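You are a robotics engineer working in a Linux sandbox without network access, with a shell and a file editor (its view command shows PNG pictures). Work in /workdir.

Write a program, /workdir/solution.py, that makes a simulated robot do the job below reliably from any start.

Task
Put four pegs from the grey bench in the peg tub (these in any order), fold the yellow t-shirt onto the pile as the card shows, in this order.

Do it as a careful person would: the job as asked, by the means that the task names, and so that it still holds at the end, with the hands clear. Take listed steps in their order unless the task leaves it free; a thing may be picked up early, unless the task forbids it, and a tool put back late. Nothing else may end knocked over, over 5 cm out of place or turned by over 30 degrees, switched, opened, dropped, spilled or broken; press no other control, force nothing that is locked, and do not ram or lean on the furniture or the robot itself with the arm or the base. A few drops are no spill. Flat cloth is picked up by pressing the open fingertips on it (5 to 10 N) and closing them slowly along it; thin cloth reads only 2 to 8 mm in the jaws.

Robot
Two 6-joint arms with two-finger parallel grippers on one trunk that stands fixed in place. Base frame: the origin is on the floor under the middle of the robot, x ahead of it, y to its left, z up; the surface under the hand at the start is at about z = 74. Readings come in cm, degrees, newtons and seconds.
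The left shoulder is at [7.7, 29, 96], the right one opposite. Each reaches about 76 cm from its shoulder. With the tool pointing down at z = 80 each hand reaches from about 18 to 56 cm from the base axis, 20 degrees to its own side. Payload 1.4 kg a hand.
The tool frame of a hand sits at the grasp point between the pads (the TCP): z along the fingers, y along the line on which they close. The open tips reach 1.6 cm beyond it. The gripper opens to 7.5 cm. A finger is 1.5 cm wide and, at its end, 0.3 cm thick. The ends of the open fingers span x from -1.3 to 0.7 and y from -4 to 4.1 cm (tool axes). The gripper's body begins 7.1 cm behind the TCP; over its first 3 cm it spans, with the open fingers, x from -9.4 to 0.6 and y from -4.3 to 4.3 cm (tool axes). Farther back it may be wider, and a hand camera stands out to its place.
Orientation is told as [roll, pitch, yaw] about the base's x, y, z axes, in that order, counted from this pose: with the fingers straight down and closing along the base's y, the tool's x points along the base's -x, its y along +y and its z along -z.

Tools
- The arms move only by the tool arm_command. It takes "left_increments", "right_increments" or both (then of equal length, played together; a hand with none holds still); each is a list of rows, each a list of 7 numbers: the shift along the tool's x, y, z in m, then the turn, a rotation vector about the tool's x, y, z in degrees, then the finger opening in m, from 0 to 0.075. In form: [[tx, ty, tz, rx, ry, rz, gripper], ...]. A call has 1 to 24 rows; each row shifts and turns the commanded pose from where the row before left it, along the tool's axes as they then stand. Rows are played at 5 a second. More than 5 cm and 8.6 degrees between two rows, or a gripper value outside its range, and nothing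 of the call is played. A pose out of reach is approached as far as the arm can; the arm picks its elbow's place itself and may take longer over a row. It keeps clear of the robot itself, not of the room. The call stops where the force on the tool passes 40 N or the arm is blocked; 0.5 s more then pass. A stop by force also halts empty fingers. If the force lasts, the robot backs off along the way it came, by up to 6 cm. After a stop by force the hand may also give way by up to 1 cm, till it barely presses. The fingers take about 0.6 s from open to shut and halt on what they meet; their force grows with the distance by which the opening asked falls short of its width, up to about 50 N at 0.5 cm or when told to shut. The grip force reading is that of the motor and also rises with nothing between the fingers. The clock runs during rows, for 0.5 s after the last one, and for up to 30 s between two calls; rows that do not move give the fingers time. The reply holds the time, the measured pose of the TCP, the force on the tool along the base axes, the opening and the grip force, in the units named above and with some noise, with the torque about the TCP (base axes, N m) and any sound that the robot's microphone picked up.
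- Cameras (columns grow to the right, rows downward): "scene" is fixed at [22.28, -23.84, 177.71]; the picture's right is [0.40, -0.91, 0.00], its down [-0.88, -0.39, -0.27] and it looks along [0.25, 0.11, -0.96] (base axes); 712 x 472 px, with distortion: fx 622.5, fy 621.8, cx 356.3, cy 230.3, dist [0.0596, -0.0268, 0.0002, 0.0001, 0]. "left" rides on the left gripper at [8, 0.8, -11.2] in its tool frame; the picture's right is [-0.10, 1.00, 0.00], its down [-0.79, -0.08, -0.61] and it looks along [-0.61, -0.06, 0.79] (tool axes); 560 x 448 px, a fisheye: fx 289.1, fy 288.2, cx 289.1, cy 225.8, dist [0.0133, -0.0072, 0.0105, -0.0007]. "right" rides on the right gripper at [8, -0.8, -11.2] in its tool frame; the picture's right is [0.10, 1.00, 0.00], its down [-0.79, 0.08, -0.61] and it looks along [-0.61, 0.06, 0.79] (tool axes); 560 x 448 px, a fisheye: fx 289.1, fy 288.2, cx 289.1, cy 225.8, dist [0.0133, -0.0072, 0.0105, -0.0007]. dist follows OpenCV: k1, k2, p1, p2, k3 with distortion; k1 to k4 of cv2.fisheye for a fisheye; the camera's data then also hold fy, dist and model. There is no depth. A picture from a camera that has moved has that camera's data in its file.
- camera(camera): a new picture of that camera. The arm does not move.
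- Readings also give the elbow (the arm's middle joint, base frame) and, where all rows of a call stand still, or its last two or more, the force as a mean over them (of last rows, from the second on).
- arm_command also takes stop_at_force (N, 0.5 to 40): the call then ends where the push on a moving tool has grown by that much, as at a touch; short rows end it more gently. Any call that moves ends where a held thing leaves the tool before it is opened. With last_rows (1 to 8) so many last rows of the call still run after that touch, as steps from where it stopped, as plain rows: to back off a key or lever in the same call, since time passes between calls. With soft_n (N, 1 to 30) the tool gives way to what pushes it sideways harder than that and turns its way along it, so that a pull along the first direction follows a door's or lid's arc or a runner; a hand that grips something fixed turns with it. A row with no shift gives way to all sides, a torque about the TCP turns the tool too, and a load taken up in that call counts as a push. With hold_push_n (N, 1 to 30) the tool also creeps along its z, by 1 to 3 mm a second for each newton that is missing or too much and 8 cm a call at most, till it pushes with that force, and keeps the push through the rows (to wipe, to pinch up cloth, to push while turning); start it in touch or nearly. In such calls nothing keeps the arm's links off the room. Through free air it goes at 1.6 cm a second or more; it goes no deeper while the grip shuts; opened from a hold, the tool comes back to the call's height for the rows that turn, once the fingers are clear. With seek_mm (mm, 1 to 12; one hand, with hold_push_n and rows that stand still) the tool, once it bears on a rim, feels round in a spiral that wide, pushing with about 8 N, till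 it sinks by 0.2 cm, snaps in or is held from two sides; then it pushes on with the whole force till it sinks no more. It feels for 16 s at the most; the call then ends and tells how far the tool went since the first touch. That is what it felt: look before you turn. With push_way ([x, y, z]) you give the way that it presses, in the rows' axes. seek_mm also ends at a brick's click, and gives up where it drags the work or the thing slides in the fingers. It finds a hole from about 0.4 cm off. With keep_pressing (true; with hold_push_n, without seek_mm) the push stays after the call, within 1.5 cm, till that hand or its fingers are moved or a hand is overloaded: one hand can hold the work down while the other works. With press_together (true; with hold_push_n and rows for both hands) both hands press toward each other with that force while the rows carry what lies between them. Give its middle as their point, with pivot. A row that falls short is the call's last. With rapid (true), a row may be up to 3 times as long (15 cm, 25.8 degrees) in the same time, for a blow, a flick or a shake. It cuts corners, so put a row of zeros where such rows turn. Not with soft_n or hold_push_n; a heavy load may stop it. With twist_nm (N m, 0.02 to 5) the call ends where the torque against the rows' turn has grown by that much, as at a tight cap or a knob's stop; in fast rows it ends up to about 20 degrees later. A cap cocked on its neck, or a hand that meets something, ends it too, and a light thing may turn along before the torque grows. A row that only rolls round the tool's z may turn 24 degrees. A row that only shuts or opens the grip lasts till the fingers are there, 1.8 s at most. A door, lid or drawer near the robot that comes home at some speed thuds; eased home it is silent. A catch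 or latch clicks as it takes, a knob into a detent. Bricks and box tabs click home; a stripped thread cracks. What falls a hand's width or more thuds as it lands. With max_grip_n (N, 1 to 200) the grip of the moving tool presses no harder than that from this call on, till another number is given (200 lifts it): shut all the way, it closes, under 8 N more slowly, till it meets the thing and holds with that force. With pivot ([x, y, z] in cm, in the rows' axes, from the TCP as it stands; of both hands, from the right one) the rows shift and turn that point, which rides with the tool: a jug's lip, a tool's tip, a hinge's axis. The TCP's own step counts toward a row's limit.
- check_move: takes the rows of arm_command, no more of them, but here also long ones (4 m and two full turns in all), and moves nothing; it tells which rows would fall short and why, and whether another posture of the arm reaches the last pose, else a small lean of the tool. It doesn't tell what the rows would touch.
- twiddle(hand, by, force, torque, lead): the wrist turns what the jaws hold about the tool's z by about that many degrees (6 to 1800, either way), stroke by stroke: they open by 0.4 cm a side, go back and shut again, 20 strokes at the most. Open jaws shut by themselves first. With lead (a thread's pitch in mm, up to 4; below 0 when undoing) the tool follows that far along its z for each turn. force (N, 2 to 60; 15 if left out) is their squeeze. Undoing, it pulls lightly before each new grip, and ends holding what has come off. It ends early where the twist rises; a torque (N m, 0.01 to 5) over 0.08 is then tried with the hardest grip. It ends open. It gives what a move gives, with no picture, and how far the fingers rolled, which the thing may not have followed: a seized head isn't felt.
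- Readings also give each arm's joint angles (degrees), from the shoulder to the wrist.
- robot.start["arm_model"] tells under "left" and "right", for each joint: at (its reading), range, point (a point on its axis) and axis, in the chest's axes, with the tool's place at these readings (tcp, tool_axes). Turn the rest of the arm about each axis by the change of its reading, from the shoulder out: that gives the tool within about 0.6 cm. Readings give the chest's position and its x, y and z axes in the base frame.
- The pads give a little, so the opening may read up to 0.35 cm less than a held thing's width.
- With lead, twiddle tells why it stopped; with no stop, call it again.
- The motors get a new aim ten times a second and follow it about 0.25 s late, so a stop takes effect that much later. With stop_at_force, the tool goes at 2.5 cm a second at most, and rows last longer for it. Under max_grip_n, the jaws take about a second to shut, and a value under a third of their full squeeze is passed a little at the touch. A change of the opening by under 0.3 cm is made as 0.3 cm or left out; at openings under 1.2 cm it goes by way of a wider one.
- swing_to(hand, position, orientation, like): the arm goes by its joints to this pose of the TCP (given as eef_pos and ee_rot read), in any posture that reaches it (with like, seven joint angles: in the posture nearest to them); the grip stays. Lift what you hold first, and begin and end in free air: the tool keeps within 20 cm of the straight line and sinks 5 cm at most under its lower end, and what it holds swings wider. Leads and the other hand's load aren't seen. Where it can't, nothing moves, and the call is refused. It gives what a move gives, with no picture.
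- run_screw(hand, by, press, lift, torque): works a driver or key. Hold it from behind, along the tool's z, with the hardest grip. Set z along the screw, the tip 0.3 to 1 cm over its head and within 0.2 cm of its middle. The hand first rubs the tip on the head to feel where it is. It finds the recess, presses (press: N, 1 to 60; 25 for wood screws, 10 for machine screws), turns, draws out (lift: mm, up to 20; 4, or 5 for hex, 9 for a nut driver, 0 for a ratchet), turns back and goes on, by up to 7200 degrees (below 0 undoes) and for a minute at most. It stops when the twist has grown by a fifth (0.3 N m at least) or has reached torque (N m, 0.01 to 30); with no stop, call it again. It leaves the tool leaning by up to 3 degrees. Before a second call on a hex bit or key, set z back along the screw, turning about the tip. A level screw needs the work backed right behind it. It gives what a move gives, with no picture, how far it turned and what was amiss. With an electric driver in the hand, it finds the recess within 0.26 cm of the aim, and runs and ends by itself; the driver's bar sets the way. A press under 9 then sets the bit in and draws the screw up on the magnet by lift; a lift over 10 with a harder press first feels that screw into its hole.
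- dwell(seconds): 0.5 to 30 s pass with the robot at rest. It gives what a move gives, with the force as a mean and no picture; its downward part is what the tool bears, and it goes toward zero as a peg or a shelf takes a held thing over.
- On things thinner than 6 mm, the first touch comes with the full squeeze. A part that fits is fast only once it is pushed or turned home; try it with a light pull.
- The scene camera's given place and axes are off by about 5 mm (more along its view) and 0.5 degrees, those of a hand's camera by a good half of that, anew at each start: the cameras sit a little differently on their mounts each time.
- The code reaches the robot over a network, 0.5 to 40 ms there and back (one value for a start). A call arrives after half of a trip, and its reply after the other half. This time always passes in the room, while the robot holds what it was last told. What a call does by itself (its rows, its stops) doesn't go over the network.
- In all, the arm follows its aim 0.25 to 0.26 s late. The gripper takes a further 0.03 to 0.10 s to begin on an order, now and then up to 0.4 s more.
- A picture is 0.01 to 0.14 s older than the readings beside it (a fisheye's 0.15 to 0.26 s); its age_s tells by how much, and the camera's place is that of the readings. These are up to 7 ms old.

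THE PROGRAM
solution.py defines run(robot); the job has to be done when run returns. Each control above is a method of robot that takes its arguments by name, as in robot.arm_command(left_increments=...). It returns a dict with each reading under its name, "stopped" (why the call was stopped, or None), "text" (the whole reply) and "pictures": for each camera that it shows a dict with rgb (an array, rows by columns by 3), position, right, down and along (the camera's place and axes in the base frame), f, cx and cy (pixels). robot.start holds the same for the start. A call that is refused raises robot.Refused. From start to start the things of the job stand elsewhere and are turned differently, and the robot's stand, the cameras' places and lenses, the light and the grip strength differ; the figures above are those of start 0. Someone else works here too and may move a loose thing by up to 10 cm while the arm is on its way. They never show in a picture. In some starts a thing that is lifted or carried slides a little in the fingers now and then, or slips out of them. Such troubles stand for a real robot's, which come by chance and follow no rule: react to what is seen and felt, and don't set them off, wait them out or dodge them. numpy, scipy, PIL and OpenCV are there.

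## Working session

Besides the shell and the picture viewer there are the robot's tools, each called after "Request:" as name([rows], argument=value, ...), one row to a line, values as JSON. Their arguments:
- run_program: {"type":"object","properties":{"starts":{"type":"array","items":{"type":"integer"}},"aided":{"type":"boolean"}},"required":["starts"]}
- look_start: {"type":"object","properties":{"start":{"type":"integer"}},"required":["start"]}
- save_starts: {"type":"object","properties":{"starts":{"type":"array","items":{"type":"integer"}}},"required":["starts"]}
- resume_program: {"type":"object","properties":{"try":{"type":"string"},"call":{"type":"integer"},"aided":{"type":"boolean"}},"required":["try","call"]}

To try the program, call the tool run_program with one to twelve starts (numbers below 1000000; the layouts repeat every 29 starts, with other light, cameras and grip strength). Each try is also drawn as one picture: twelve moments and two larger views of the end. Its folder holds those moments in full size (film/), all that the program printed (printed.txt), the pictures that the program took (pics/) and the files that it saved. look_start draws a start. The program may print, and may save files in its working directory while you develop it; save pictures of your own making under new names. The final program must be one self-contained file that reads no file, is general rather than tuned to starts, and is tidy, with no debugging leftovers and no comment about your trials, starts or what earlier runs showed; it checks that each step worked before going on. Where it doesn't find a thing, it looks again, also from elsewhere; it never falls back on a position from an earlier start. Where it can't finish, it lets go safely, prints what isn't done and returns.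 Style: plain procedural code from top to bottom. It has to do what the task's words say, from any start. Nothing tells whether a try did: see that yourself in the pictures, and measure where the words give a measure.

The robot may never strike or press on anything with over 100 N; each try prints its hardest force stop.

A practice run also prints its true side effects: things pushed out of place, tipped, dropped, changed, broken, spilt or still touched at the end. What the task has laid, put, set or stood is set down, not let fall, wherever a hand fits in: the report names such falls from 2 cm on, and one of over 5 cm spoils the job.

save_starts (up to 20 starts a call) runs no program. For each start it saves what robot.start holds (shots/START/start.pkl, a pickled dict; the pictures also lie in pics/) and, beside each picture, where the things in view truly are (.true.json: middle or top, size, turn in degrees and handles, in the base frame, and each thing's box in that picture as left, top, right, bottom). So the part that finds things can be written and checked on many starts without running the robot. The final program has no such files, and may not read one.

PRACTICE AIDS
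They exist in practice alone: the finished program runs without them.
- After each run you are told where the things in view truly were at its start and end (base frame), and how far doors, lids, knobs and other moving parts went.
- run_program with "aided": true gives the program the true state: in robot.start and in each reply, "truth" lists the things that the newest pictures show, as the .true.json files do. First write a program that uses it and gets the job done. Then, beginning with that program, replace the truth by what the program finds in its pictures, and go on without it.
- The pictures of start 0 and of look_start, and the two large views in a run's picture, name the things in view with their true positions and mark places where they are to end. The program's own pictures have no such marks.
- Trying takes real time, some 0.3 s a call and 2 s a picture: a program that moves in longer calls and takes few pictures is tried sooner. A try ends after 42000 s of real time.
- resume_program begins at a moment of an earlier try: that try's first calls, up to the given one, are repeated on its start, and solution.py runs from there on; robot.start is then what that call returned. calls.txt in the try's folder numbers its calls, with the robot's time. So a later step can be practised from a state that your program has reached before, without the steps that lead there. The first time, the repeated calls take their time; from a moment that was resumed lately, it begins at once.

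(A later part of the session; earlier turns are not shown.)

```bash
cd /workdir; sed -n 1,270p src/e_cloth.py
```

```text
# ---------------------------------------------------------------- handling cloth

def see_shirt(z=BENCH + 0.4):
    """Look till the whole shirt has been seen; keep its top view and give its colours."""
    views, targets = [], [GRID[state["shirt"]].mean(0)]
    ground = (depth(state["bench"]) > -1.5) | (depth(closed(state["bench"], 15)) > 0) & (state["card"] < 5)
    for attempt in range(5):
        stands = ((110, 0, 0), (102, 0, 0), (102, 50, 0), (102, -50, 0))
        views += itertools.islice(views_of(nearest_hand(targets[-1]), targets[-1], stands), 1)
        found = []
        if views:
            colours, quality = mosaic(views, z)
            found = patches(closed(coloured(colours, "yellow") & ground & (quality > 0), 0.4), 60)
        if not found:
            views += sweep("left", (5, -40)) + sweep("right", (-50, -5, 40))
            continue
        unseen = [GRID[patch].mean(0) for patch in patches(rim_of(found[0], 0, 1.5) & ground & (quality < 0.22), 0.5)]
        unseen = [place for place in unseen if norm(place - targets).min() > 4]
        if not unseen:
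            break
        targets.append(unseen[0])
    if not found:
        raise Trouble("the shirt is not on the bench")
    printed = (depth(found[0]) > -4) & ground & (colours[..., 2] - colours[..., 0] > 0.3) & (state["obstacles"] > 2)
    state["shirt"] = opened(ndimage.binary_fill_holes(found[0] | closed(printed | found[0], 0.6)), 0.4)
    state["shirt"] = patches(state["shirt"], 0)[0]
    keep(colours)  #dev
    return colours


def corners_of(mask):
    """The convex corners of a mask: their places, the headings that lead into them, and their angles."""
    edge = ndimage.gaussian_filter1d(outline(mask), 1.5, axis=0, mode="wrap")
    before, after = (np.roll(edge, shift, 0) - edge for shift in (10, -10))
    angle = abs(wrap(heading(before) - heading(after)))
    angle[~mask[cell(edge + (before + after) / 2)]] = 180
    sharp = (angle == ndimage.minimum_filter1d(angle, 25, mode="wrap")) & (angle < 140)
    return edge[sharp], heading(before + after)[sharp], angle[sharp]


def pinch_options(hand, spot, yaw, fussy, period):
    """Costs and postures (over and on the cloth) of the pinches with level fingertips at a spot, the cheapest first.

    They close across about this yaw; with a period of 360 it also matters which finger is on which side.
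    """
    turn, lean = choices(np.arange(-180, 180, 10), np.arange(-45, 53, 3))
    axes = tool(yaw + turn, lean)
    tcp = at(spot - 1.6 * axes[:, :2, 2], BENCH + tip_drop(axes, PINCH))
    ways = np.stack([solve(hand, tcp + height * UP, axes) for height in (3.5, -PRESS)], 1)
    cost = 0.05 * abs(ways[:, 1, 5]) + 0.5 * abs(lean) + 0.5 * np.clip(35 - ways[:, 0, 2], 0, None)
    cost += fussy * abs(wrap(turn, period))
    able = np.flatnonzero((headroom(hand, ways).min(1) > -0.5) & (fussy * abs(wrap(turn, period)) < 46))
    order = able[np.argsort(cost[able])]
    return cost[order], ways[order]


def level_yaw(hand, joints):
    return heading(pose_of(hand, joints)[1][:, 1]) - 90


def plan_pinches(spots, yaws, fussy=0.3, period=180):
    """Postures of the best pinches for these hands at their spots; None if there are none."""
    options = {hand: pinch_options(hand, spots[hand], yaws[hand], fussy, period) for hand in spots}
    if not all(len(costs) for costs, _ in options.values()):
        return None
    if len(spots) == 1:
        return {hand: ways[0] for hand, (_, ways) in options.items()}
    costs = options["left"][0][:, None] + options["right"][0]
    order = np.argsort(costs, None)[:12000]
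    for some in np.array_split(order, len(order) // 600 + 1):
        ways = {hand: options[hand][1][k] for hand, k in zip(HANDS, np.unravel_index(some, costs.shape))}
        apart = gap(ways).min(1) > 3
        if apart.any():
            return {hand: ways[hand][apart.argmax()] for hand in HANDS}


def shifted(hand, joints, shift):
    """These postures with the TCP shifted, where the arm can do that."""
    tcp, axes = pose_of(hand, joints)
    moved = tilted(hand, tcp + shift, axes)
    return np.where(np.isnan(moved), joints, moved)


def seen_shift(hand, spot, z):
    """How far this hand sees the shirt's outline round a spot off from where the top view has it."""
    colours, quality = top_view(snapshot(hand), z)
    near = (norm(GRID - spot) < 9) & (depth(quality > 0.1) > 0.5)
    edge = GRID[near & (abs(depth(closed(coloured(colours, "yellow"), 0.4))) < 0.2)]
    shifts = np.stack(choices(*[np.arange(-2, 2.1, CELL)] * 2), 1)
    misfit = abs(depth(state["shirt"])[cell(edge - shifts[:, None])]).clip(0, 1.5).sum(1)
    return shifts[(misfit / max(len(edge), 30) + 0.08 * norm(shifts)).argmin()]


def approach(plans, opening, z=BENCH + 0.5):
    """Bring the hands over their pinches and let each check its place by its own camera; give the shifts found."""
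    high = {hand: shifted(hand, plans[hand][0], 6 * UP) for hand in plans}
    if len(plans) == 2 and gap(high) < 2.5:
        high = {hand: plans[hand][0] for hand in plans}
    travel(high, opening=0)
    shifts = {hand: at(seen_shift(hand, pose_of(hand, plans[hand][1])[0][:2], z), 0) for hand in plans}
    log("shifts", *shifts.values())  #dev
    for hand in plans:
        plans[hand] = shifted(hand, plans[hand], shifts[hand])
    move({hand: [plans[hand][0]] for hand in plans}, opening=opening, rest=1)
    return shifts


def press(goals, deep=PRESS):
    """Go down to these postures, and trim them till the fingertips bear on the cloth as hard as they should.

    An arm is the stiffer the nearer it works to its base, and so is told to go less deep there.
    """
    wanted = {hand: deep * np.clip((norm(pose_of(hand, goals[hand])[0][:2] - BASE[hand][:2]) / 46) ** 2, 0.55, 1)
              for hand in goals}
    off = {hand: deep - wanted[hand] for hand in goals}
    for _ in range(4):
        goals = {hand: shifted(hand, goals[hand], UP * np.clip(off[hand], -0.7, 0.7)) for hand in goals}
        try:
            move({hand: [goals[hand]] for hand in goals}, step=2, rest=1)
        except Trouble:
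            wanted = {hand: 0.7 * wanted[hand] for hand in goals}
            off = dict.fromkeys(goals, 0.6)
            continue
        off = {hand: lag(hand)[2] - wanted[hand] for hand in goals}
        log("press", *[np.r_[lag(hand), wanted[hand], state["reply"][hand + "_wrist_force"][2]] for hand in goals])  #dev
        if max(map(abs, off.values())) < 0.35:
            return


def pinch(plans, opening=PINCH):
    """Press the open fingertips on the cloth and close them, harder and again where they come up empty."""
    empty = list(plans)
    for attempt in range(3):
        press({hand: plans[hand][1] for hand in empty}, PRESS + 0.3 * attempt)
        grip(empty, 0)
        log("shut", *[round(width(hand), 2) for hand in plans])  #dev
        empty = [hand for hand in plans if not holds(hand)]
        if not empty:
            return
        move({hand: [plans[hand][0]] for hand in empty}, opening=opening + 0.7 * (attempt + 1))
    raise Trouble("the cloth could not be pinched")


def release(hands, opening=PINCH):
    grip(hands, opening, rest=1)
    rise(hands, 6)


def yaw_of(hand):
    """The yaw of a hand, as postures takes it."""
    joints = aim_joints(hand)
    tcp, axes = pose_of(hand, joints)
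    facing = bearing(hand, tcp)
    tilt = np.degrees(np.arctan2(axes[:2, 2] @ unit(facing), -axes[2, 2]))
    return heading(axes[:, 1] @ tool(facing, tilt) @ DOWN) + facing - 90


def carry(paths, yaws, step=4.6, rest=0):
    """Take the hands along these lists of points, in step, turning them evenly to these yaws."""
    ways = {}
    for hand, path in paths.items():
        facing = bearing(hand, path)
        first = wrap(yaw_of(hand) - bearing(hand, aim_point(hand)))
        rolls = np.linspace(first, np.clip(wrap(yaws[hand] - facing[-1]), -105, 105), len(path) + 1)[1:]
        ways[hand] = postures(hand, path, facing + rolls)
        for share, margin in ((1, -0.7), (0.5, -0.7), (0, -0.7), (0, -2)):
            others = postures(hand, path, facing + rolls * share, margin)
            ways[hand] = np.where(np.isnan(ways[hand]), others, ways[hand])
    both = {hand: ways.get(hand, aim_joints(hand)) for hand in HANDS}
    if gap(both).min() < -1:
        log("carry", gap(both), *[np.c_[paths[h], ways[h]] for h in paths])  #dev
        raise Trouble("the hands cannot take the cloth that way")
    move(ways, step=step, rest=rest)
    if not all(map(holds, paths)):
        raise Trouble("the cloth slipped")


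def strain(hand, points):
    """How hard it is for a hand to work at these places on the bench: zero where it is easy."""
    far = norm(points - BASE[hand][:2])
    near_robot = np.clip(25 - points[..., 0], 0, None) * (abs(points[..., 1]) < 60)
    return 0.1 * np.clip(far - 56, 0, None) ** 2 + 3 * np.clip(far - 67, 0, None) + 0.3 * near_robot ** 2


def short_of(room, margin):
    return np.clip(margin - room, 0, None)


def sampled(headings, count=6000):
    """Places on the bench, spread evenly, each with one of these headings."""
    draw = np.random.default_rng(0)
    places = GRID[(state["free_of_tub"] > 1) & (norm(GRID) < 85)]
    return places[draw.integers(len(places), size=count)], draw.choice(headings, count)


def lay_path(end, trail, run, height):
    """Points from this high and this far toward the trailing heading down to the end of a lay."""
    shares = np.linspace(1, 0, 7)
    return at(end[..., None, :] + (run * unit(trail))[..., None, :] * shares[:, None], BENCH + 2.3 + height * shares)


def best_lay(paths, cost):
    """Of the lays with these paths for the hands, the index of the cheapest that the arms can follow."""
    order = np.argsort(cost)
    for some in np.array_split(order[:1200], 8):
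        ways = {hand: postures(hand, paths[hand][some], bearing(hand, paths[hand][some])) for hand in paths}
        able = np.all([~np.isnan(way).any((1, 2)) for way in ways.values()], 0)
        if len(ways) == 2:
            able &= gap(ways).min(1) > 2
        if able.any():
            return some[able.argmax()]
    raise Trouble("there is no room to lay the shirt out")


def hold_points(middles, trail, span):
    """Where the left and the right hand are, this far apart across the trailing heading, round these middles."""
    across = at(unit(90 + wrap(trail, 180)), 0)[..., None, :] * span / 2
    return {"left": middles + across, "right": middles - across}


def lift_to(points, yaws):
    """Lift the cloth, upward first and then over, till the hands are at these points."""
    shares = np.linspace(0, 1, 7)[1:, None] ** vec(1.6, 1.6, 0.9)
    carry({hand: aim_point(hand) + (points[hand] - aim_point(hand)) * shares for hand in points}, yaws)


def stretch():
    """Draw the hands apart till the cloth between them is taut; give the span that it has."""
    for _ in range(16):
        across = aim_point("left") - aim_point("right")
        way = across / norm(across)
        held_back = (lag("right") - lag("left")) @ way
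        log("span", norm(across), held_back)  #dev
        if held_back > 1.7 or norm(across) > 56:
            break
        carry({hand: (aim_point(hand) + way * side)[None] for hand, side in zip(HANDS, (1.5, -1.5))},
              {hand: yaw_of(hand) for hand in HANDS}, rest=1)
    return norm(across) - held_back - 0.5


def plan_strip(hand, trails):
    """A path for one hand that lays what hangs from it as a strip toward one of these headings, both ends in reach."""
    end, trail = sampled(trails)
    strip = placed(np.stack(choices(np.linspace(0, 48, 7), (-5, 5)), 1), end, trail)
    tips = end, end + 46 * unit(trail)
    room = state["free"][cell(strip)]
    cost = short_of(room, 5).sum(1) - 0.05 * np.minimum(room.min(1), 12) + 0.03 * abs(wrap(trail - 90, 180))
    cost += np.min([strain("left", left) + strain("right", right) for left, right in (tips, tips[::-1])], 0)
    paths = lay_path(end, trail, 52, 53)
    best = best_lay({hand: paths}, cost)
    log("strip", hand, end[best], trail[best], cost[best])  #dev
    return paths[best]


def lay_strip(hand, path):
    lift_to({hand: path[0]}, {hand: bearing(hand, path[0])})
    carry({hand: path[1:]}, {hand: bearing(hand, path[-1])})
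    release([hand])
    state.update(shirt=norm(GRID - path[4, :2]) < 5, held=path[-1:, :2])


def let_go():
    """Free the hands: lay down what hangs from them, open them and lift them clear."""
    for _ in range(4):
        hanging = [hand for hand in HANDS if holds(hand) and aim_point(hand)[2] > BENCH + 4][-1:]
        try:
            for hand in HANDS:
                if hand not in hanging and (holds(hand) or aim_point(hand)[2] < BENCH + 8):
                    release([hand], max(width(hand), 2.5))
            for hand in hanging:
```

```bash
cd /workdir; sed -n 270,520p src/e_cloth.py
```

```text
            for hand in hanging:
                park(OTHER[hand])
                lay_strip(hand, plan_strip(hand, ALL_ROUND))
            return
        except Trouble as trouble:
            log("trouble letting go", trouble)  #dev
            continue


# ---------------------------------------------------------------- spreading the shirt

def plan_spread():
    """Where to spread the shirt for folding: the middle of its hem and the heading of its collar."""
    hem, collar = sampled(np.arange(150, 231, 2.5), 60000)

    def points(*marks):
        return placed(vec(*marks, *(vec(*marks) * (1, -1))), hem, collar)

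    body, sleeves, neck = points((0, 0), (0, 15.5), (14, 15.5)), points((26, 18), (33, 19)), points((LENGTH, 6))
    cost = 3 * short_of(state["free_of_tub"][cell(np.concatenate([body, sleeves], 1))], 2).sum(1)
    cost += 0.4 * short_of(state["free_of_tub"][cell(neck)], 2).sum(1) + 0.25 * abs(collar - 180)
    cost += short_of(state["free_of_tub"][cell(placed(vec((-3, -27), (10, -28)), hem, collar))].max(1), TUB_RADIUS + 2)
    cost += 0.5 * short_of(state["obstacles"][cell(points((26, 22), (34, 24)))], 4).sum(1)
    cost += 2 * short_of(sleeves[:, 1::2, 0], 22).sum(1) + 0.3 * short_of(neck[..., 0], 21).sum(1)
    for hand, corner in zip(HANDS[::-1], np.swapaxes(points((1.4, 6)), 0, 1)):
        far = norm(corner - BASE[hand][:2])
        cost += 0.015 * short_of(-far, -56) ** 2 + 3 * short_of(-far, -66)
    best = cost.argmin()
    log("spread at", hem[best], collar[best], cost[best])  #dev
    return hem[best], collar[best]


def work_area(hem, collar):
    """The cells that a shirt spread here covers, and those between it and the pile."""
    shirt = placed(vec((0, -16), (0, 16), (26, -18), (34, -25), (LENGTH, -20), (LENGTH, 30)), hem, collar)
    return covered(np.vstack([shirt, placed(vec((14, 0), (-14, 0)), state["pile"][:2], state["pile"][2])]))


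def brink_from(place, way):
    """How far the bench goes on from this place toward this heading."""
    return np.argmin(depth(state["bench"])[cell(place + np.arange(0, 70, 0.5)[:, None] * unit(way))] > 0) / 2


def plan_hem_lay():
    """Middles between the hands that lay the hanging shirt in its place, over the bench's edge if there is room."""
    hem, collar = state["spread"]
    brink = brink_from(hem, collar)
    if (hem + brink * unit(collar))[0] > PLATE[0] + 7:
        along, height = vec((brink + 4, 49), (brink + 4, 33), (brink + 3, 17), (brink - 3, 12), (brink * 0.65, 8),
                            (brink * 0.35, 5), (1.5, 2.3)).T
    else:
        run = min((hem[0] - PLATE[0] - 2) / -unit(collar)[0], LENGTH + 5)
        along, height = np.vstack([(run, 49), np.linspace((run, min(run + 1, 44)), (1.5, 2.3), 7)]).T
    return at(hem + along[:, None] * unit(collar), BENCH + height), collar


def plan_lay(span):
    """Middles between the hands that lay out what hangs between them, all of it within reach; and where it trails."""
    end, trail = sampled(np.r_[-60:61:5.0, 120:241:5.0])
    sheet = np.stack(choices(np.linspace(0, 35, 5), np.linspace(-1, 1, 5)), 1)
    sheet[:, 1] *= np.interp(sheet[:, 0], (0, 35), (span / 2 + 2, 17))
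    sheet = placed(sheet, end, trail)
    cost = short_of(state["free"][cell(sheet)], 3.5).sum(1) + 0.02 * abs(wrap(trail, 180))
    for middles, width_there in ((end, span), (end + 33 * unit(trail), 24)):
        for hand, points in hold_points(at(middles, 0)[:, None], trail, width_there).items():
            cost += strain(hand, points[:, 0, :2])
    middles = lay_path(end, trail, 38, 39)
    best = best_lay(hold_points(middles, trail, span), cost)
    log("lay two", span, end[best], trail[best], cost[best])  #dev
    return middles[best], trail[best]


def smooth_out(yaw):
    """Set both pinches down and open them outward, so that the fingertips draw the pleats flat."""
    spots = {hand: aim_point(hand)[:2] + 1.6 * pose_of(hand, aim_joints(hand))[1][:2, 2] for hand in HANDS}
    landings = plan_pinches(spots, dict.fromkeys(HANDS, yaw), fussy=2, period=360)
    if landings:
        move({hand: [shifted(hand, landings[hand][1], 0.2 * UP)] for hand in HANDS}, step=2, rest=1)
        apart = at(2.2 * unit(heading(spots["left"] - spots["right"])), 0)
        move({hand: [shifted(hand, aim_joints(hand), side * apart)] for hand, side in zip(HANDS, (1, -1))},
             step=0.8, opening=PINCH, rest=1)


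def lay_by_two(plans, likely_hem):
    """Hang the shirt from two pinches, draw it taut and lay it out: in its place for folding if they hold the hem."""
    span = norm(pose_of("left", plans["left"][1])[0] - pose_of("right", plans["right"][1])[0])
    middles, trail = plan_hem_lay() if likely_hem else plan_lay(max(span, 40))
    approach(plans, PINCH)
    pinch(plans)
    hang = hold_points(middles, trail, max(span - 4, 20))
    lift_to({hand: hang[hand][0] for hand in HANDS}, dict.fromkeys(HANDS, wrap(trail, 180)))
    span = stretch()
    by_hem = abs(span - HEM_SPAN) < 3.7
    log("taut", span, by_hem)  #dev
    middles, trail = plan_hem_lay() if by_hem else plan_lay(span)
    paths, yaws = hold_points(middles, trail, span), dict.fromkeys(HANDS, wrap(trail, 180))
    lift_to({hand: paths[hand][0] for hand in HANDS}, yaws)
    carry({hand: paths[hand][1:] for hand in HANDS}, yaws, step=3.2 if by_hem else 4.6)
    if by_hem:
        smooth_out(wrap(trail, 180))
    release(HANDS)
    state["shirt"] = norm(GRID - middles[-1, :2] - 18 * unit(trail)) < 5
    state["held"] = np.array([paths[hand][-1, :2] for hand in HANDS])
    return by_hem


def lay_by_one(places, inward, trails):
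    """Lay the shirt as a strip from the first of these corners that can be pinched, if possible by a single layer."""
    tried = 0
    for place, way, trail in zip(places, inward, trails):
        spot = place + 2.3 * unit(way)
        options = {hand: pinch_options(hand, spot, way, 0.2, 180) for hand in HANDS}
        hand = min(HANDS, key=lambda hand: options[hand][0].min(initial=np.inf))
        if not len(options[hand][0]):
            continue
        plans, path = {hand: options[hand][1][0]}, plan_strip(hand, trail)
        park(OTHER[hand])
        approach(plans, PINCH)
        pinch(plans)
        tried += 1
        if width(hand) < 0.6 or tried == min(len(places), 2):
            lay_strip(hand, path)
            return
        release([hand])
    raise Trouble("no corner of the shirt could be pinched")


def find_hem():
    """The two corners of the hem and the heading from it toward the collar, if the hem lies open."""
    places, _, _ = corners_of(state["shirt"])
    inside = depth(state["shirt"])
    best = 0, None
    for first, second in itertools.permutations(places, 2):
        span, middle, collar = norm(second - first), (first + second) / 2, heading(second - first) + 90
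        if BREADTH - 6 < span < BREADTH + 3:
            edge = np.stack(choices(0, np.linspace(-0.5, 0.5, 13) * span), 1)
            sides = [np.stack(choices(np.arange(2, 15, 2), side * span / 2), 1) for side in (-1, 1)]
            edge, *sides = (abs(inside[cell(placed(line, middle, collar))]) for line in (edge, *sides))
            filled = inside[cell(middle + 9 * unit(collar))] > 6
            score = 4 - edge.max() - min(side.mean() for side in sides) - 0.4 * max(side.mean() for side in sides)
            if filled and score > best[0]:
                best = score, (np.array([first, second]), collar)
    log("hem", best[0])  #dev
    return best[1]


def shows_print(colours, hem, collar):
    """Whether the print shows on the chest of a shirt with the middle of its hem here."""
    along, across = ((GRID - hem) @ unit(collar + turn) for turn in (0, 90))
    chest = (along > 15) & (along < 26) & (abs(across) < 8) & (depth(state["shirt"]) > 1.5)
    return (chest & (colours[..., 2] > colours[..., 0])).sum() * CELL ** 2 > 5


def lies_flat(hem, collar):
    """Whether the shirt covers its whole shape, as far as that is on the bench, with both sleeves out."""
    shape = np.vstack([np.stack(choices(np.arange(2, 35, 2), np.arange(-14, 15, 2)), 1),
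                       [[32, 16.3], [32, -16.3], [38.5, 0], [39, 6], [39, -6]]])
    where = cell(placed(shape, hem, collar))
    along, across = ((GRID[state["shirt"]] - hem) @ unit(collar + turn) for turn in (0, 90))
    stray = (along < -3) | (along < 20) & (abs(across) > 17.5) | (along > LENGTH + 3)
    log("flat", shape[~state["shirt"][where] & state["bench"][where]][:6], stray.sum())  #dev
    return (state["shirt"][where] | ~state["bench"][where]).all() and stray.sum() * CELL ** 2 < 2


def plan_hem_pinches(corners, collar, face_up):
    """Pinches at the hem's corners from which it is laid face down: None if the hands would have to cross."""
    spots = corners + 1.9 * unit(heading(corners[::-1] - corners)) + unit(collar)
    spots = spots if face_up else spots[::-1]
    yaw = heading(spots[0] - spots[1]) - 90
    if abs(wrap(yaw)) < 115:
        return plan_pinches(dict(zip(HANDS, spots)), dict.fromkeys(HANDS, yaw), fussy=1, period=360)


def next_pair():
    """Pinches at the two corners that should open the shirt further, and whether they may be those of the hem."""
    places, inward, _ = corners_of(state["shirt"])
    held, pairs = state["held"], []
    last_span = norm(held[-1] - held[0])
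    trailing = abs((places - held[0]) @ unit(heading(held[-1] - held[0]) + 90))
    for new, old in itertools.permutations(range(len(places)), 2):
        span, off = norm(places[new] - places[old]), norm(held - places[old]).min()
        if len(held) == 1 and span > 40:
            pairs.append((span, new, old, False))
        elif last_span > 37 and min(trailing[[new, old]]) > 22 and 23 < span < 34:
            pairs.append((100 + trailing[[new, old]].sum(), new, old, True))
        elif len(held) == 2 and trailing[new] > 12 and off < 8 and span > 20:
            pairs.append((trailing[new] - 0.3 * off + span * (-0.3 if 29 < last_span < 37 else 0.3), new, old, False))
    for _, new, old, likely_hem in sorted(pairs, reverse=True)[:6]:
        order = sorted((new, old), key=lambda k: -places[k, 1])
        plans = plan_pinches(dict(zip(HANDS, places[order] + 2.3 * unit(inward[order]))), dict(zip(HANDS, inward[order])))
        if plans:
            log("pair", places[order], likely_hem)  #dev
            return plans, likely_hem


def lay_by_a_corner(attempt):
    """Lay the shirt from the corner that trailed last time, or else from a sharp and near one."""
    places, inward, angles = corners_of(state["shirt"])
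    cost = angles + norm(places) + 5 * np.minimum(strain("left", places), strain("right", places))
    if len(state["held"]):
        cost -= 5 * norm(places[:, None] - state["held"]).min(1)
    elif attempt:
        cost += 40 * np.random.default_rng(attempt).random(len(cost))
    order = np.argsort(cost)
    lay_by_one(places[order], inward[order], itertools.repeat(ALL_ROUND))


def spread_shirt():
    """Open the shirt, corner by corner, till it lies flat and face down; give the middle of its hem and its heading."""
    state["held"] = np.zeros((0, 2))
    by_hem, hem_lays, walks = False, 0, 0
    for attempt in range(30):
        colours = see_shirt()
        if by_hem:
            hem, collar = middle_line(*state["spread"], {1: BREADTH / 2, -1: BREADTH / 2})
            if lies_flat(hem, collar) and not shows_print(colours, hem, collar):
                return hem, collar
        hem_lays, by_hem = hem_lays + 1 if by_hem else 0, False
        try:
            found, pair = find_hem(), None
            if found:
                corners, collar = found
                face_up = shows_print(colours, corners.mean(0), collar)
                plans = plan_hem_pinches(corners, collar, face_up)
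                if not plans and not face_up and len(state["held"]) == 2 and abs(wrap(collar)) < 90:
                    plans = plan_hem_pinches(corners, collar, True)
                log("face up", face_up, collar, bool(plans))  #dev
                if plans and hem_lays < 3:
                    by_hem, walks = lay_by_two(plans, True), 0
                    continue
                if face_up or hem_lays:
                    trails = [way * (1 if face_up else -1) + np.arange(-30, 31, 5.0) for way in (-90, 90)]
                    lay_by_one(corners, (collar - 45, collar + 45), trails)
                    walks = 0
                    continue
            if len(state["held"]) and walks < 5:
                pair = next_pair()
            if pair:
                by_hem, walks = lay_by_two(*pair), walks + 1
            else:
                lay_by_a_corner(attempt)
                walks = 0
        except Trouble as trouble:
            log("trouble", trouble)  #dev
            state["held"] = np.zeros((0, 2))
            let_go()
    raise Trouble("the shirt could not be spread")
```

```bash
cd /workdir; cat src/f_fold.py src/g_pile.py
```

```text
# ---------------------------------------------------------------- folding

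def edges(hem, collar, stations):
    """How far the shirt reaches to either side of its middle line, at these distances from its hem."""
    across = np.arange(-30, 30, CELL)
    inside = state["shirt"][cell(placed(np.stack(choices(stations, across), 1), hem, collar))].reshape(len(across), -1)
    return np.stack([across[inside.argmax(0)], across[::-1][inside[::-1].argmax(0)]]) * inside.any(0)


def ends(hem, collar, places):
    """Where the shirt begins and ends along its length, at these distances from its middle line."""
    return 20 - edges(hem + 20 * unit(collar), collar + 90, places)[::-1]


def reach_of(hem, collar, side, stations):
    return side * edges(hem, collar, stations)[int(side > 0)]


def middle_line(hem, collar, halves):
    """The middle of the hem and the heading of the collar, measured from the sides that are {side: this far out}."""
    stations = np.arange(8, 24.0 if min(halves.values()) > 12 else 34.0)
    for _ in range(2):
        middles = np.mean([side * (reach_of(hem, collar, side, stations) - half) for side, half in halves.items()], 0)
        slope, offset = np.polyfit(stations, middles, 1)
        hem, collar = hem + offset * unit(collar + 90), collar + np.degrees(np.arctan(slope))
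    return hem + np.median(ends(hem, collar, np.arange(-5, 6.0))[0]) * unit(collar), collar


def arc(shift, height, landing):
    """Distances and heights along an arc that ends this far above the bench."""
    shares = np.linspace(0, 1, 13)[1:]
    return shift * (1 - np.cos(np.pi * shares)) / 2, height * np.sin(np.pi * shares) ** 1.3 + landing * shares


def plan_flap(hand, spot, way, shift, tilt):
    """Cost, pinch and postures that take an edge at a spot over in an arc, the tool tilting back toward the fold."""
    costs, plans = (values[:150] for values in pinch_options(hand, spot, way + 90, 1, 180))
    along, height = arc(shift, 0.36 * shift, 0.5)
    tilts = turned(at(unit(way + 90), 0) * np.linspace(0, tilt, len(along) + 1)[1:, None])
    axes = tilts @ pose_of(hand, plans[:, 1])[1][:, None]
    tips = spot + along[:, None] * unit(way)
    ways = tilted(hand, at(tips - 1.6 * axes[..., :2, 2], BENCH + height + tip_drop(axes, 0.3)), axes)
    forced = np.degrees(np.arccos((pose_of(hand, ways)[1][..., 2] * axes[..., 2]).sum(-1).clip(-1, 1))).max(1)
    costs = np.where(headroom(hand, ways).min(1) > -0.5, costs + forced, np.inf)
    best = np.argsort(costs)[:1]
    return costs[best].min(initial=np.inf), plans[best], ways[best]


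def fold_edge(hem, collar, side, stations, line, slant, tilt):
    """Take the shirt's side, where it is widest within these distances from the hem, over a fold at this line."""
    for again in range(3):
        reaches = ndimage.uniform_filter1d(reach_of(hem, collar, side, stations), 3)
        outer, station = reaches.max(), stations[reaches > reaches.max() - 0.7].mean()
        if outer < line + 2.8:
            return
        spot = placed(vec((station, side * (outer - 1.1))), hem, collar)[0]
        shift = 2 * (max(outer, BREADTH / 2 + 2 * (tilt > 0) - 2 * again) - line) - 3.8
        options = {(hand, less): plan_flap(hand, spot, collar - (90 - slant) * side, shift, tilt - less)
                   for hand in HANDS for less in {0, tilt / 2, tilt}}
        hand, less = min(options, key=lambda option: options[option][0] + option[1])
        cost, plans, ways = options[hand, less]
        log("flap", hand, side, station, outer, line, shift, tilt - less, cost)  #dev
        if np.isinf(cost):
            raise Trouble("a fold is out of reach")
        plans = {hand: plans[0]}
        park(OTHER[hand])
        found = approach(plans, PINCH)[hand]
        pinch(plans)
        move({hand: shifted(hand, ways[0], found)}, step=3, rest=1)
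        back = -pose_of(hand, aim_joints(hand))[1][:, 2]
        move({hand: [shifted(hand, aim_joints(hand), UP * (tilt - less) / 60)]}, opening=2.5, rest=1)
        move({hand: [shifted(hand, aim_joints(hand), 4 * back)]}, step=2)
        rise([hand], 5)
        see_shirt()
        log("edges", edges(hem, collar, np.arange(2, 40, 6.0)))  #dev
    raise Trouble("a side would not stay folded")


def fold_sides(hem, collar):
    """Fold each side in, at the hem so far that the chest will hide it, then by the sleeve; give the middle line."""
    corner, sleeve = np.arange(2, 3.1, 0.5), np.arange(25, 37.0)
    fold_edge(hem, collar, 1, corner, AT_HEM, 0, 0)
    hem, collar = middle_line(hem, collar, {-1: BREADTH / 2})
    fold_edge(hem, collar, 1, sleeve, AT_SLEEVE, 12, 45)
    hem, collar = middle_line(hem, collar, {-1: BREADTH / 2})
    fold_edge(hem, collar, -1, corner, AT_HEM, 0, 0)
    first = np.median(reach_of(hem, collar, 1, sleeve))
    log("first", first)  #dev
    fold_edge(hem, collar, -1, sleeve, AT_SLEEVE + np.clip(AT_SLEEVE - first, -1, 0.7), 12, 45)
    return middle_line(hem, collar, {1: AT_SLEEVE, -1: AT_SLEEVE})


def fold_hem(hem, collar):
    """Fold the hem up to the collar by its corners, first drawing the shirt back where it lies too near the robot."""
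    sides = edges(hem, collar, np.arange(1.5, 4)).mean(1)
    sides = sides.mean() + max(np.ptp(sides) / 2 - 1.2, 5.5) * vec(-1, 1)
    spots = placed(np.stack([ends(hem, collar, sides)[0].clip(-1.5, 2) + 1.4, sides], 1), hem, collar)
    too_near = 24.5 - (spots + HEM_SHIFT * unit(collar))[:, 0].min()
    draw = np.clip(max(too_near, LENGTH - 4 - brink_from(hem, collar)), 0, 9)
    along = arc(HEM_SHIFT, 0, 0)[0]
    height = np.interp(along, (0, 2.5, 8, 30, 34.5, HEM_SHIFT), (0, 4, 6.5, 7, 5, 1.5))
    path = at(short_of(draw, along)[:, None] * unit(collar), height)
    plans = plan_pinches(dict(zip(HANDS, spots)), dict(zip(HANDS, (collar + 135, collar - 135))), fussy=1)
    yaws = plans and {hand: level_yaw(hand, plans[hand][1]) + spin for hand, spin in zip(HANDS, (-70, 70))}
    landings = plans and plan_pinches(dict(zip(HANDS, spots + path[-1, :2])), yaws, 1.5, 360)
    log("hem fold", sides, spots, draw, bool(plans), bool(landings))  #dev
    if not landings:
        raise Trouble("the hem fold is out of reach")
    shares = np.linspace(0, 1, len(path) + 1)[1:, None]
    for splay in (0, 6, 12, 18, 24):
        ways = {}
        for hand, side in zip(HANDS, (-1, 1)):
            both = np.array([plans[hand][1], landings[hand][1]])
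            first, last = pose_of(hand, both)[0]
            points = first + path + (last - first - at(path[-1, :2], 0)) * shares + PRESS * UP
            apart = turned(at(-side * unit(collar), 0) * splay * np.sin(np.pi * shares).clip(0, 0.6) / 0.6)
            ways[hand] = tilted(hand, points, apart @ pose_of(hand, between(both, shares[:, 0]))[1])
        if gap(ways).min() > 2.2:
            break
    else:
        raise Trouble("the hem fold is out of reach")
    found = approach(plans, PINCH)
    pinch(plans)
    move({hand: shifted(hand, ways[hand], found[hand]) for hand in HANDS}, step=3, rest=1)
    release(HANDS)
    state["shirt"] = norm(GRID - hem - (32 - draw) * unit(collar)) < 5


def find_fold(place, collar):
    """The middle of the fold of a shirt that is folded in half about here, the heading from it, and its breadth."""
    across = np.arange(-6, 6.5, 0.5)
    for _ in range(2):
        place = place + np.median(edges(place, collar, np.arange(3, 12.0)).mean(0)) * unit(collar + 90)
        slope, offset = np.polyfit(across, ends(place, collar, across)[0], 1)
        place, collar = place + offset * unit(collar), collar - np.degrees(np.arctan(slope))
    sides = edges(place, collar, np.arange(2, 15.0))
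    return place, collar, np.percentile(sides[1] - sides[0], 80)


def fold_shirt():
    """Spread the shirt and fold it to the size of those on the pile, anew if need be; give its fold and heading."""
    for attempt in range(FOLD_TRIES):
        hem, collar = spread_shirt()
        checkpoint("flat")  #dev
        try:
            hem, collar = fold_sides(hem, collar)
            checkpoint("sides")  #dev
            fold_hem(hem, collar)
            see_shirt(BENCH + 1.2)
            fold, collar, breadth = find_fold(hem + ends(hem, collar, np.zeros(1))[0] * unit(collar), collar)
            log("packet", fold, collar, breadth, edges(fold, collar, np.arange(1, 24, 3.0)), ends(fold, collar, np.arange(-8, 9, 4.0)))  #dev
            checkpoint("hem")  #dev
            if abs(breadth - state["pile"][4]) < 2.2 or attempt == FOLD_TRIES - 1:
                return fold, collar
        except Trouble as trouble:
            log("trouble", trouble)  #dev
            let_go()
    raise Trouble("the shirt could not be folded")


# ---------------------------------------------------------------- the pile

def plan_turn(fold, collar, surface, pile):
    """Postures for both hands: over the shirt's fold, on it, up to a pile's far edge, and down onto that pile."""
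    middle, angle, length = pile[:2], pile[2], pile[3]
    inward, height = np.array([[-1.6, 23], [-1.6, 16.5], [4.4, 11.5], [10.4, 7], [16.4, 2.6], [length - 1.6, 1.2]]).T
    lay = at(middle + (length / 2 - inward[:, None]) * unit(angle), state["pile_top"] + height)
    back, height = np.array([[1.1, 4], [1.1, 0.3 - PRESS], [2, 6], [4, 13], [6, 20], [7, lay[0, 2] - surface]]).T
    lift = at(fold + back[:, None] * unit(collar), surface + height)
    path = np.concatenate([lift, np.linspace(lift[-1], lay[0], 5)[1:], lay[1:]])
    ahead = angle + wrap(collar - angle, 180)
    spin, tilt = (np.interp(np.arange(len(path)), (5, 9, 13), values)[:, None]
                  for values in (vec(0, 1, 1) * (angle - ahead), (0, 0.55, 1)))
    flip, lean, last_tilt = choices((90, -90), np.arange(0, 41, 5), (45, 35, 25))
    ways, costs = {}, {}
    for hand, side in zip(HANDS, (1, -1)):
        axes = tool(ahead + flip, lean, ahead - 90 * side)[:, None]
        axes = turned(UP * spin) @ turned(at(unit(ahead - 90), 0) * tilt * last_tilt[:, None, None]) @ axes
        tips = path[:, :2] + 6.5 * side * unit(ahead + 90 + spin[:, 0])
        tcp = at(tips - 1.6 * axes[..., :2, 2], path[:, 2] + tip_drop(axes, 0))
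        ways[hand] = np.concatenate([solve(hand, tcp[:, :2], axes[:, :2]), tilted(hand, tcp[:, 2:], axes[:, 2:])], 1)
        able = headroom(hand, ways[hand]).min(1) > -0.5
        ways[hand], costs[hand] = ways[hand][able], (lean ** 2 + 20 * (45 - last_tilt))[able]
        if not able.any():
            return None
    cost = costs["left"][:, None] + costs["right"]
    for pair in zip(*np.unravel_index(np.argsort(cost, None), cost.shape)):
        best = {hand: ways[hand][k] for hand, k in zip(HANDS, pair)}
        if gap(best).min() > 2.8:
            return [{hand: best[hand][part] for hand in HANDS} for part in (slice(2), slice(2, 10), slice(10, None))]


def easy_angle(place):
    """The heading, near to the one it had, in which the pile is easiest to push home from this place."""
    home = state["pile_home"]
    return home[2] + np.clip(wrap(heading(home[:2] - place) - home[2], 90), -12, 12)


def can_turn(fold, collar, spare):
    """Whether both hands can lay the shirt on the pile where it stands, and could if it stood this much off."""
    offs = ((0, 0, 0), (0.6, -0.8, -1.5), (0.6, -0.8, 1.5), (-1, 0, 0))
    return all(plan_turn(fold, collar, BENCH, state["pile"] + spare * vec(*off, 0, 0)) for off in offs)


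def plan_dock(fold, collar):
    """The nearest place and heading for the pile at which both hands can lay the shirt on it, with some to spare."""
    pile = state["pile"]
    middle, angle = sampled(np.arange(-40, 41, 5.0), 40000)
    rim = np.stack(choices((-0.5, 0, 0.5), (-0.5, 0, 0.5)), 1) * pile[3:]
    shares = np.linspace(0.2, 1, 5)[:, None]
    way = cell(placed(rim, pile[:2] + (middle - pile[:2]) * shares[..., None], pile[2] + (angle - pile[2]) * shares))
    room = -depth(state["shirt"] | (state["card"] > 0) | (norm(GRID - state["tub"]) < TUB_RADIUS))[way].max((0, 2))
    hang = placed(vec((pile[3] / 2 + 2, 6.5), (pile[3] / 2 + 6, 10), (pile[3] / 2 + 6, -10)), middle, angle)
    cost = norm(middle - pile[:2]) + 0.6 * abs(angle - easy_angle(middle)) + 3 * short_of(room, 4) + 99 * (room < 1)
    cost += 3 * short_of(depth(state["bench"])[way][-1], 3).max(1) + 3 * short_of(middle[:, 0], 43 + 0.15 * abs(angle))
    cost += 0.5 * state["card"][cell(hang)].max(1) + 5 * short_of(-norm(hang[:, 0] - BASE["left"][:2]), -73)
    try:
        for _ in range(50):
            best = cost.argmin()
            state["pile"] = np.r_[middle[best], angle[best], pile[3:]]
            map_things()
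            if can_turn(fold, collar, 2):
                log("dock", middle[best], angle[best], cost[best])  #dev
                return middle[best], angle[best]
            cost[(norm(middle - middle[best]) < 3) & (abs(angle - angle[best]) < 12)] = np.inf
    finally:
        state["pile"] = pile
        map_things()
    raise Trouble("there is no place where both hands reach the pile")


def plan_slide_of_pile(hand, spots, yaws, leans, height):
    """Cost and postures that take the open, level fingertips through these spots with the best of these yaws."""
    axes = tool(yaws[..., None], leans[:, None])
    ways = solve(hand, at(spots[:, None] - 1.6 * axes[..., :2, 2], height + tip_drop(axes, WIDE)), axes)
    cost = abs(leans[:, None]) + short_of(ways[..., 2], 35) + 0.05 * abs(ways[..., 5])
    cost[headroom(hand, ways) < -0.5] = np.inf
    best = cost.min(2).mean(1).argmin()
    return cost[best].min(1).mean(), ways[best, np.arange(len(spots)), cost[best].argmin(1)]


def easiest_slide(*task):
    options = {hand: plan_slide_of_pile(hand, *task) for hand in HANDS}
    hand = min(HANDS, key=lambda hand: options[hand][0])
    return options[hand][0], hand, options[hand][1]


def fetch_pile(fold, collar):
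    """Press on the pile and draw it over the bench, till both hands can lay the shirt on it."""
    goal = None
    for _ in range(10):
        middle, angle = state["pile"][:2], state["pile"][2]
        if can_turn(fold, collar, 0.3):
            return
        if goal is None or norm(goal[0] - middle) < 1.5:
            goal = plan_dock(fold, collar)
        shift = unit(heading(goal[0] - middle)) * min(norm(goal[0] - middle) + 1.8, 16)
        shares = np.linspace(0, 1, 5)
        yaw, sign = choices(np.arange(-180, 180, 10), (1, -1))
        yaws = yaw[:, None] + np.clip(1.2 * wrap(goal[1] - angle), -20, 20) * shares
        for nearer in (0, 2, 4):
            spots = middle - nearer * unit(bearing(nearest_hand(middle), middle)) + shift * shares[:, None]
            cost, hand, way = easiest_slide(spots, yaws, sign[:, None] * np.arange(0, 54, 3.0), state["pile_top"] - DRAG_PRESS)
            if np.isfinite(cost):
                break
        else:
            raise Trouble("the pile is out of reach")
        park(OTHER[hand])
        travel({hand: shifted(hand, way[0], 5 * UP)}, opening=WIDE)
        press({hand: way[0]}, DRAG_PRESS)
        move({hand: shifted(hand, way[1:], aim_point(hand) - pose_of(hand, way[0])[0])}, step=2, rest=1)
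        log("dragged", hand, middle, shift, lag(hand))  #dev
        rise([hand], 6)
        state["pile"] = seek(nearest_hand(middle + shift), find_pile, middle + shift, "the pile")
        tell("slid")  #dev
        map_things()
    raise Trouble("the pile could not be drawn within reach")


def see_stack():
    """Middle, heading, length and breadth of the shirt that lies on the pile."""
    state["shirt"] = norm(GRID - state["pile"][:2]) < 5
    see_shirt(state["pile_top"] + 1.5)
    middle, angle, *sides = box_of(opened(state["shirt"], 2))
    off = wrap(angle - state["pile"][2], 90)
    tell("stack")  #dev
    return np.r_[middle, state["pile"][2] + off, sides[::-1] if abs(wrap(angle - state["pile"][2], 180)) > 45 else sides]


def tuck_in(side, station, outer):
    """Push what sticks out at this side of the pile, this far along it from its middle, under the shirt's chest."""
    middle, angle = state["pile"][:2], state["pile"][2]
    spots = placed(np.stack(choices(station, side * np.linspace(outer + 2.5, 6.5, 4)), 1), middle, angle)
    for lean, slant in ((45, 80), (45, 65), (35, 80), (35, 65), (25, 90), (15, 90)):
        yaws = angle - slant * side + vec(0, 180)[:, None] + np.zeros(4)
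        cost, hand, way = easiest_slide(spots, yaws, lean * vec(1, -1)[:, None], state["pile_top"] + 0.5)
        if np.isfinite(cost):
            break
    log("tuck", hand, side, station, outer, lean, slant, cost)  #dev
    if np.isfinite(cost):
        park(OTHER[hand])
        travel({hand: shifted(hand, way[0], 7 * UP)}, opening=4)
        move({hand: way[:1]}, step=2.5, rest=1)
        way = shifted(hand, way, -UP * lag(hand)[2])
        move({hand: way}, step=1.5, rest=1)
        log("tucked", lag(hand))  #dev
        move({hand: way[:1]}, step=2.5)
        rise([hand], 8)


def put_on_pile(fold, collar):
    """Hang the shirt from the corners of its fold and lay it on the pile, which turns it over; again if it lies off."""
    surface, target = BENCH, state["pile"].copy()
    for _ in range(3):
        planned = plan_turn(fold, collar, surface, target)
        if not planned:
            break
        plans, over, down = planned
        approach(plans, 4, surface + 1.2)
        pinch(plans, 4)
        move(over, step=3, rest=3)
        state["robot"].camera(camera="scene")  #dev
        move(down, step=2.2, rest=1)
        log("laid", *[lag(h) for h in HANDS], *[width(h) for h in HANDS])  #dev
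        grip(HANDS, 2.2, rest=1)
        move({hand: [shifted(hand, aim_joints(hand), at(-4 * unit(target[2]), 2.5))] for hand in HANDS}, step=2)
        rise(HANDS, 6)
        off = see_stack() - state["pile"]
        log("off", off)  #dev
        if norm(off[:2]) < 1.2 and abs(off[2]) < 5:
            return off
        target[:3] -= 0.8 * np.clip(off[:3], (-3, -3, -8), (3, 3, 8))
        surface, collar = state["pile_top"], state["pile"][2] + off[2]
        fold, collar, _ = find_fold(state["pile"][:2] + off[:2] - 11 * unit(collar), collar)
    if surface == BENCH:
        raise Trouble("the folded shirt cannot be brought to the pile")
    return off


def push_pile_home(off):
    """Push the pile by the edge of its lowest shirt back to where it stood; the shirt on it lies this much off."""
    home = state["pile_home"]
    state["heap"] = 8
    for _ in range(12):
        middle, angle = state["pile"][:2], state["pile"][2]
        shift = home[:2] - middle
        if norm(shift) < 2.5:
            return
        if abs(shift @ unit(angle + 90)) > 4:
            shift -= 1.3 * short_of(-norm(home[:2] - BASE[nearest_hand(home[:2])][:2]), -57) * unit(angle)
        shares = np.linspace(0, 1, 5)
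        options = []
        map_things(clothes=0)
        for normal, half in zip(angle + np.arange(0, 360, 90), state["pile"][[3, 4, 3, 4]] / 2):
            slant = np.clip(wrap(heading(shift) - normal), -28, 28)
            far = min(shift @ unit(normal + slant), 14)
            spins = np.clip(wrap(easy_angle(middle) - angle), -1.3 * far, 1.3 * far) * shares
            spots = middle + far * shares[:, None] * unit(normal + slant)
            spots -= half / np.cos(np.radians(slant)) * unit(normal + slant + spins)
            spots, yaws = np.vstack([spots[0] - 4 * unit(normal), spots]), normal + np.r_[0, spins]
            if far > 1.5:
                leans = np.stack([np.linspace(-22, -43, 8), np.linspace(46, 60, 8)])
                cost, hand, way = easiest_slide(spots, np.stack([yaws + 180, yaws]), leans, BENCH + 0.5)
                options.append((cost / 10 + norm(shift - far * unit(normal + slant)), hand, way, normal + spins[-1],
                                np.r_[far * unit(normal + slant), spins[-1], 0, 0]))
        cost, hand, way, normal, step = min(options, key=lambda option: option[0], default=[np.inf] * 5)
        map_things()
        if np.isinf(cost):
            break
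        park(OTHER[hand])
        travel({hand: shifted(hand, way[0], 8 * UP)}, opening=WIDE)
        move({hand: way[:1]}, step=2.5, rest=1)
        move({hand: shifted(hand, way[1:], -UP * min(lag(hand)[2], 0))}, step=2, rest=1)
        log("pushed", hand, way[0], normal, step, lag(hand))  #dev
        move({hand: [shifted(hand, aim_joints(hand), at(-3.5 * unit(normal), 1))]}, step=2)
        rise([hand], 8)
        state["pile"] = state["pile"] + step
        state["pile"][:3] = (see_stack() - off)[:3]
        log("pile now", state["pile"])  #dev
        map_things()
    if norm(state["pile"][:2] - home[:2]) > 4:
        raise Trouble("the pile is not back in its place")


# ---------------------------------------------------------------- the job

def run(robot):
    robot = Counted(robot)  #dev
    wake(robot)
    steps = ["put the pegs in the tub", "fold the shirt", "lay the shirt on the pile", "put the pile and the tub back"]
    try:
        views = get_to_know()
        state.update(home=state["tub"], pile_home=state["pile"].copy())
        checkpoint("known")  #dev
        stow_pegs(views)
        steps.pop(0)
        state["spread"] = hem, collar = plan_spread()
        clear_tub_from(work_area(hem, collar))
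        state["heap"] = 0
        map_things()
        checkpoint("pegs")  #dev
        fold, collar = fold_shirt()
        steps.pop(0)
        fetch_pile(fold, collar)
        checkpoint("docked")  #dev
        off = put_on_pile(fold, collar)
        checkpoint("pile")  #dev
        steps.pop(0)
        push_pile_home(off)
        put_tub_back()
        steps.pop(0)
        for hand in HANDS:
            park(hand)
    except (Trouble, robot.Refused) as trouble:
        log(traceback.format_exc())  #dev
        let_go()
        print(f"Stopped, as {trouble}. Not done: {'; '.join(steps)}.")
    except Exception:  #dev
        log(traceback.format_exc())  #dev
    pickle.dump(state.get("views"), open("views.pkl", "wb"))  #dev
```

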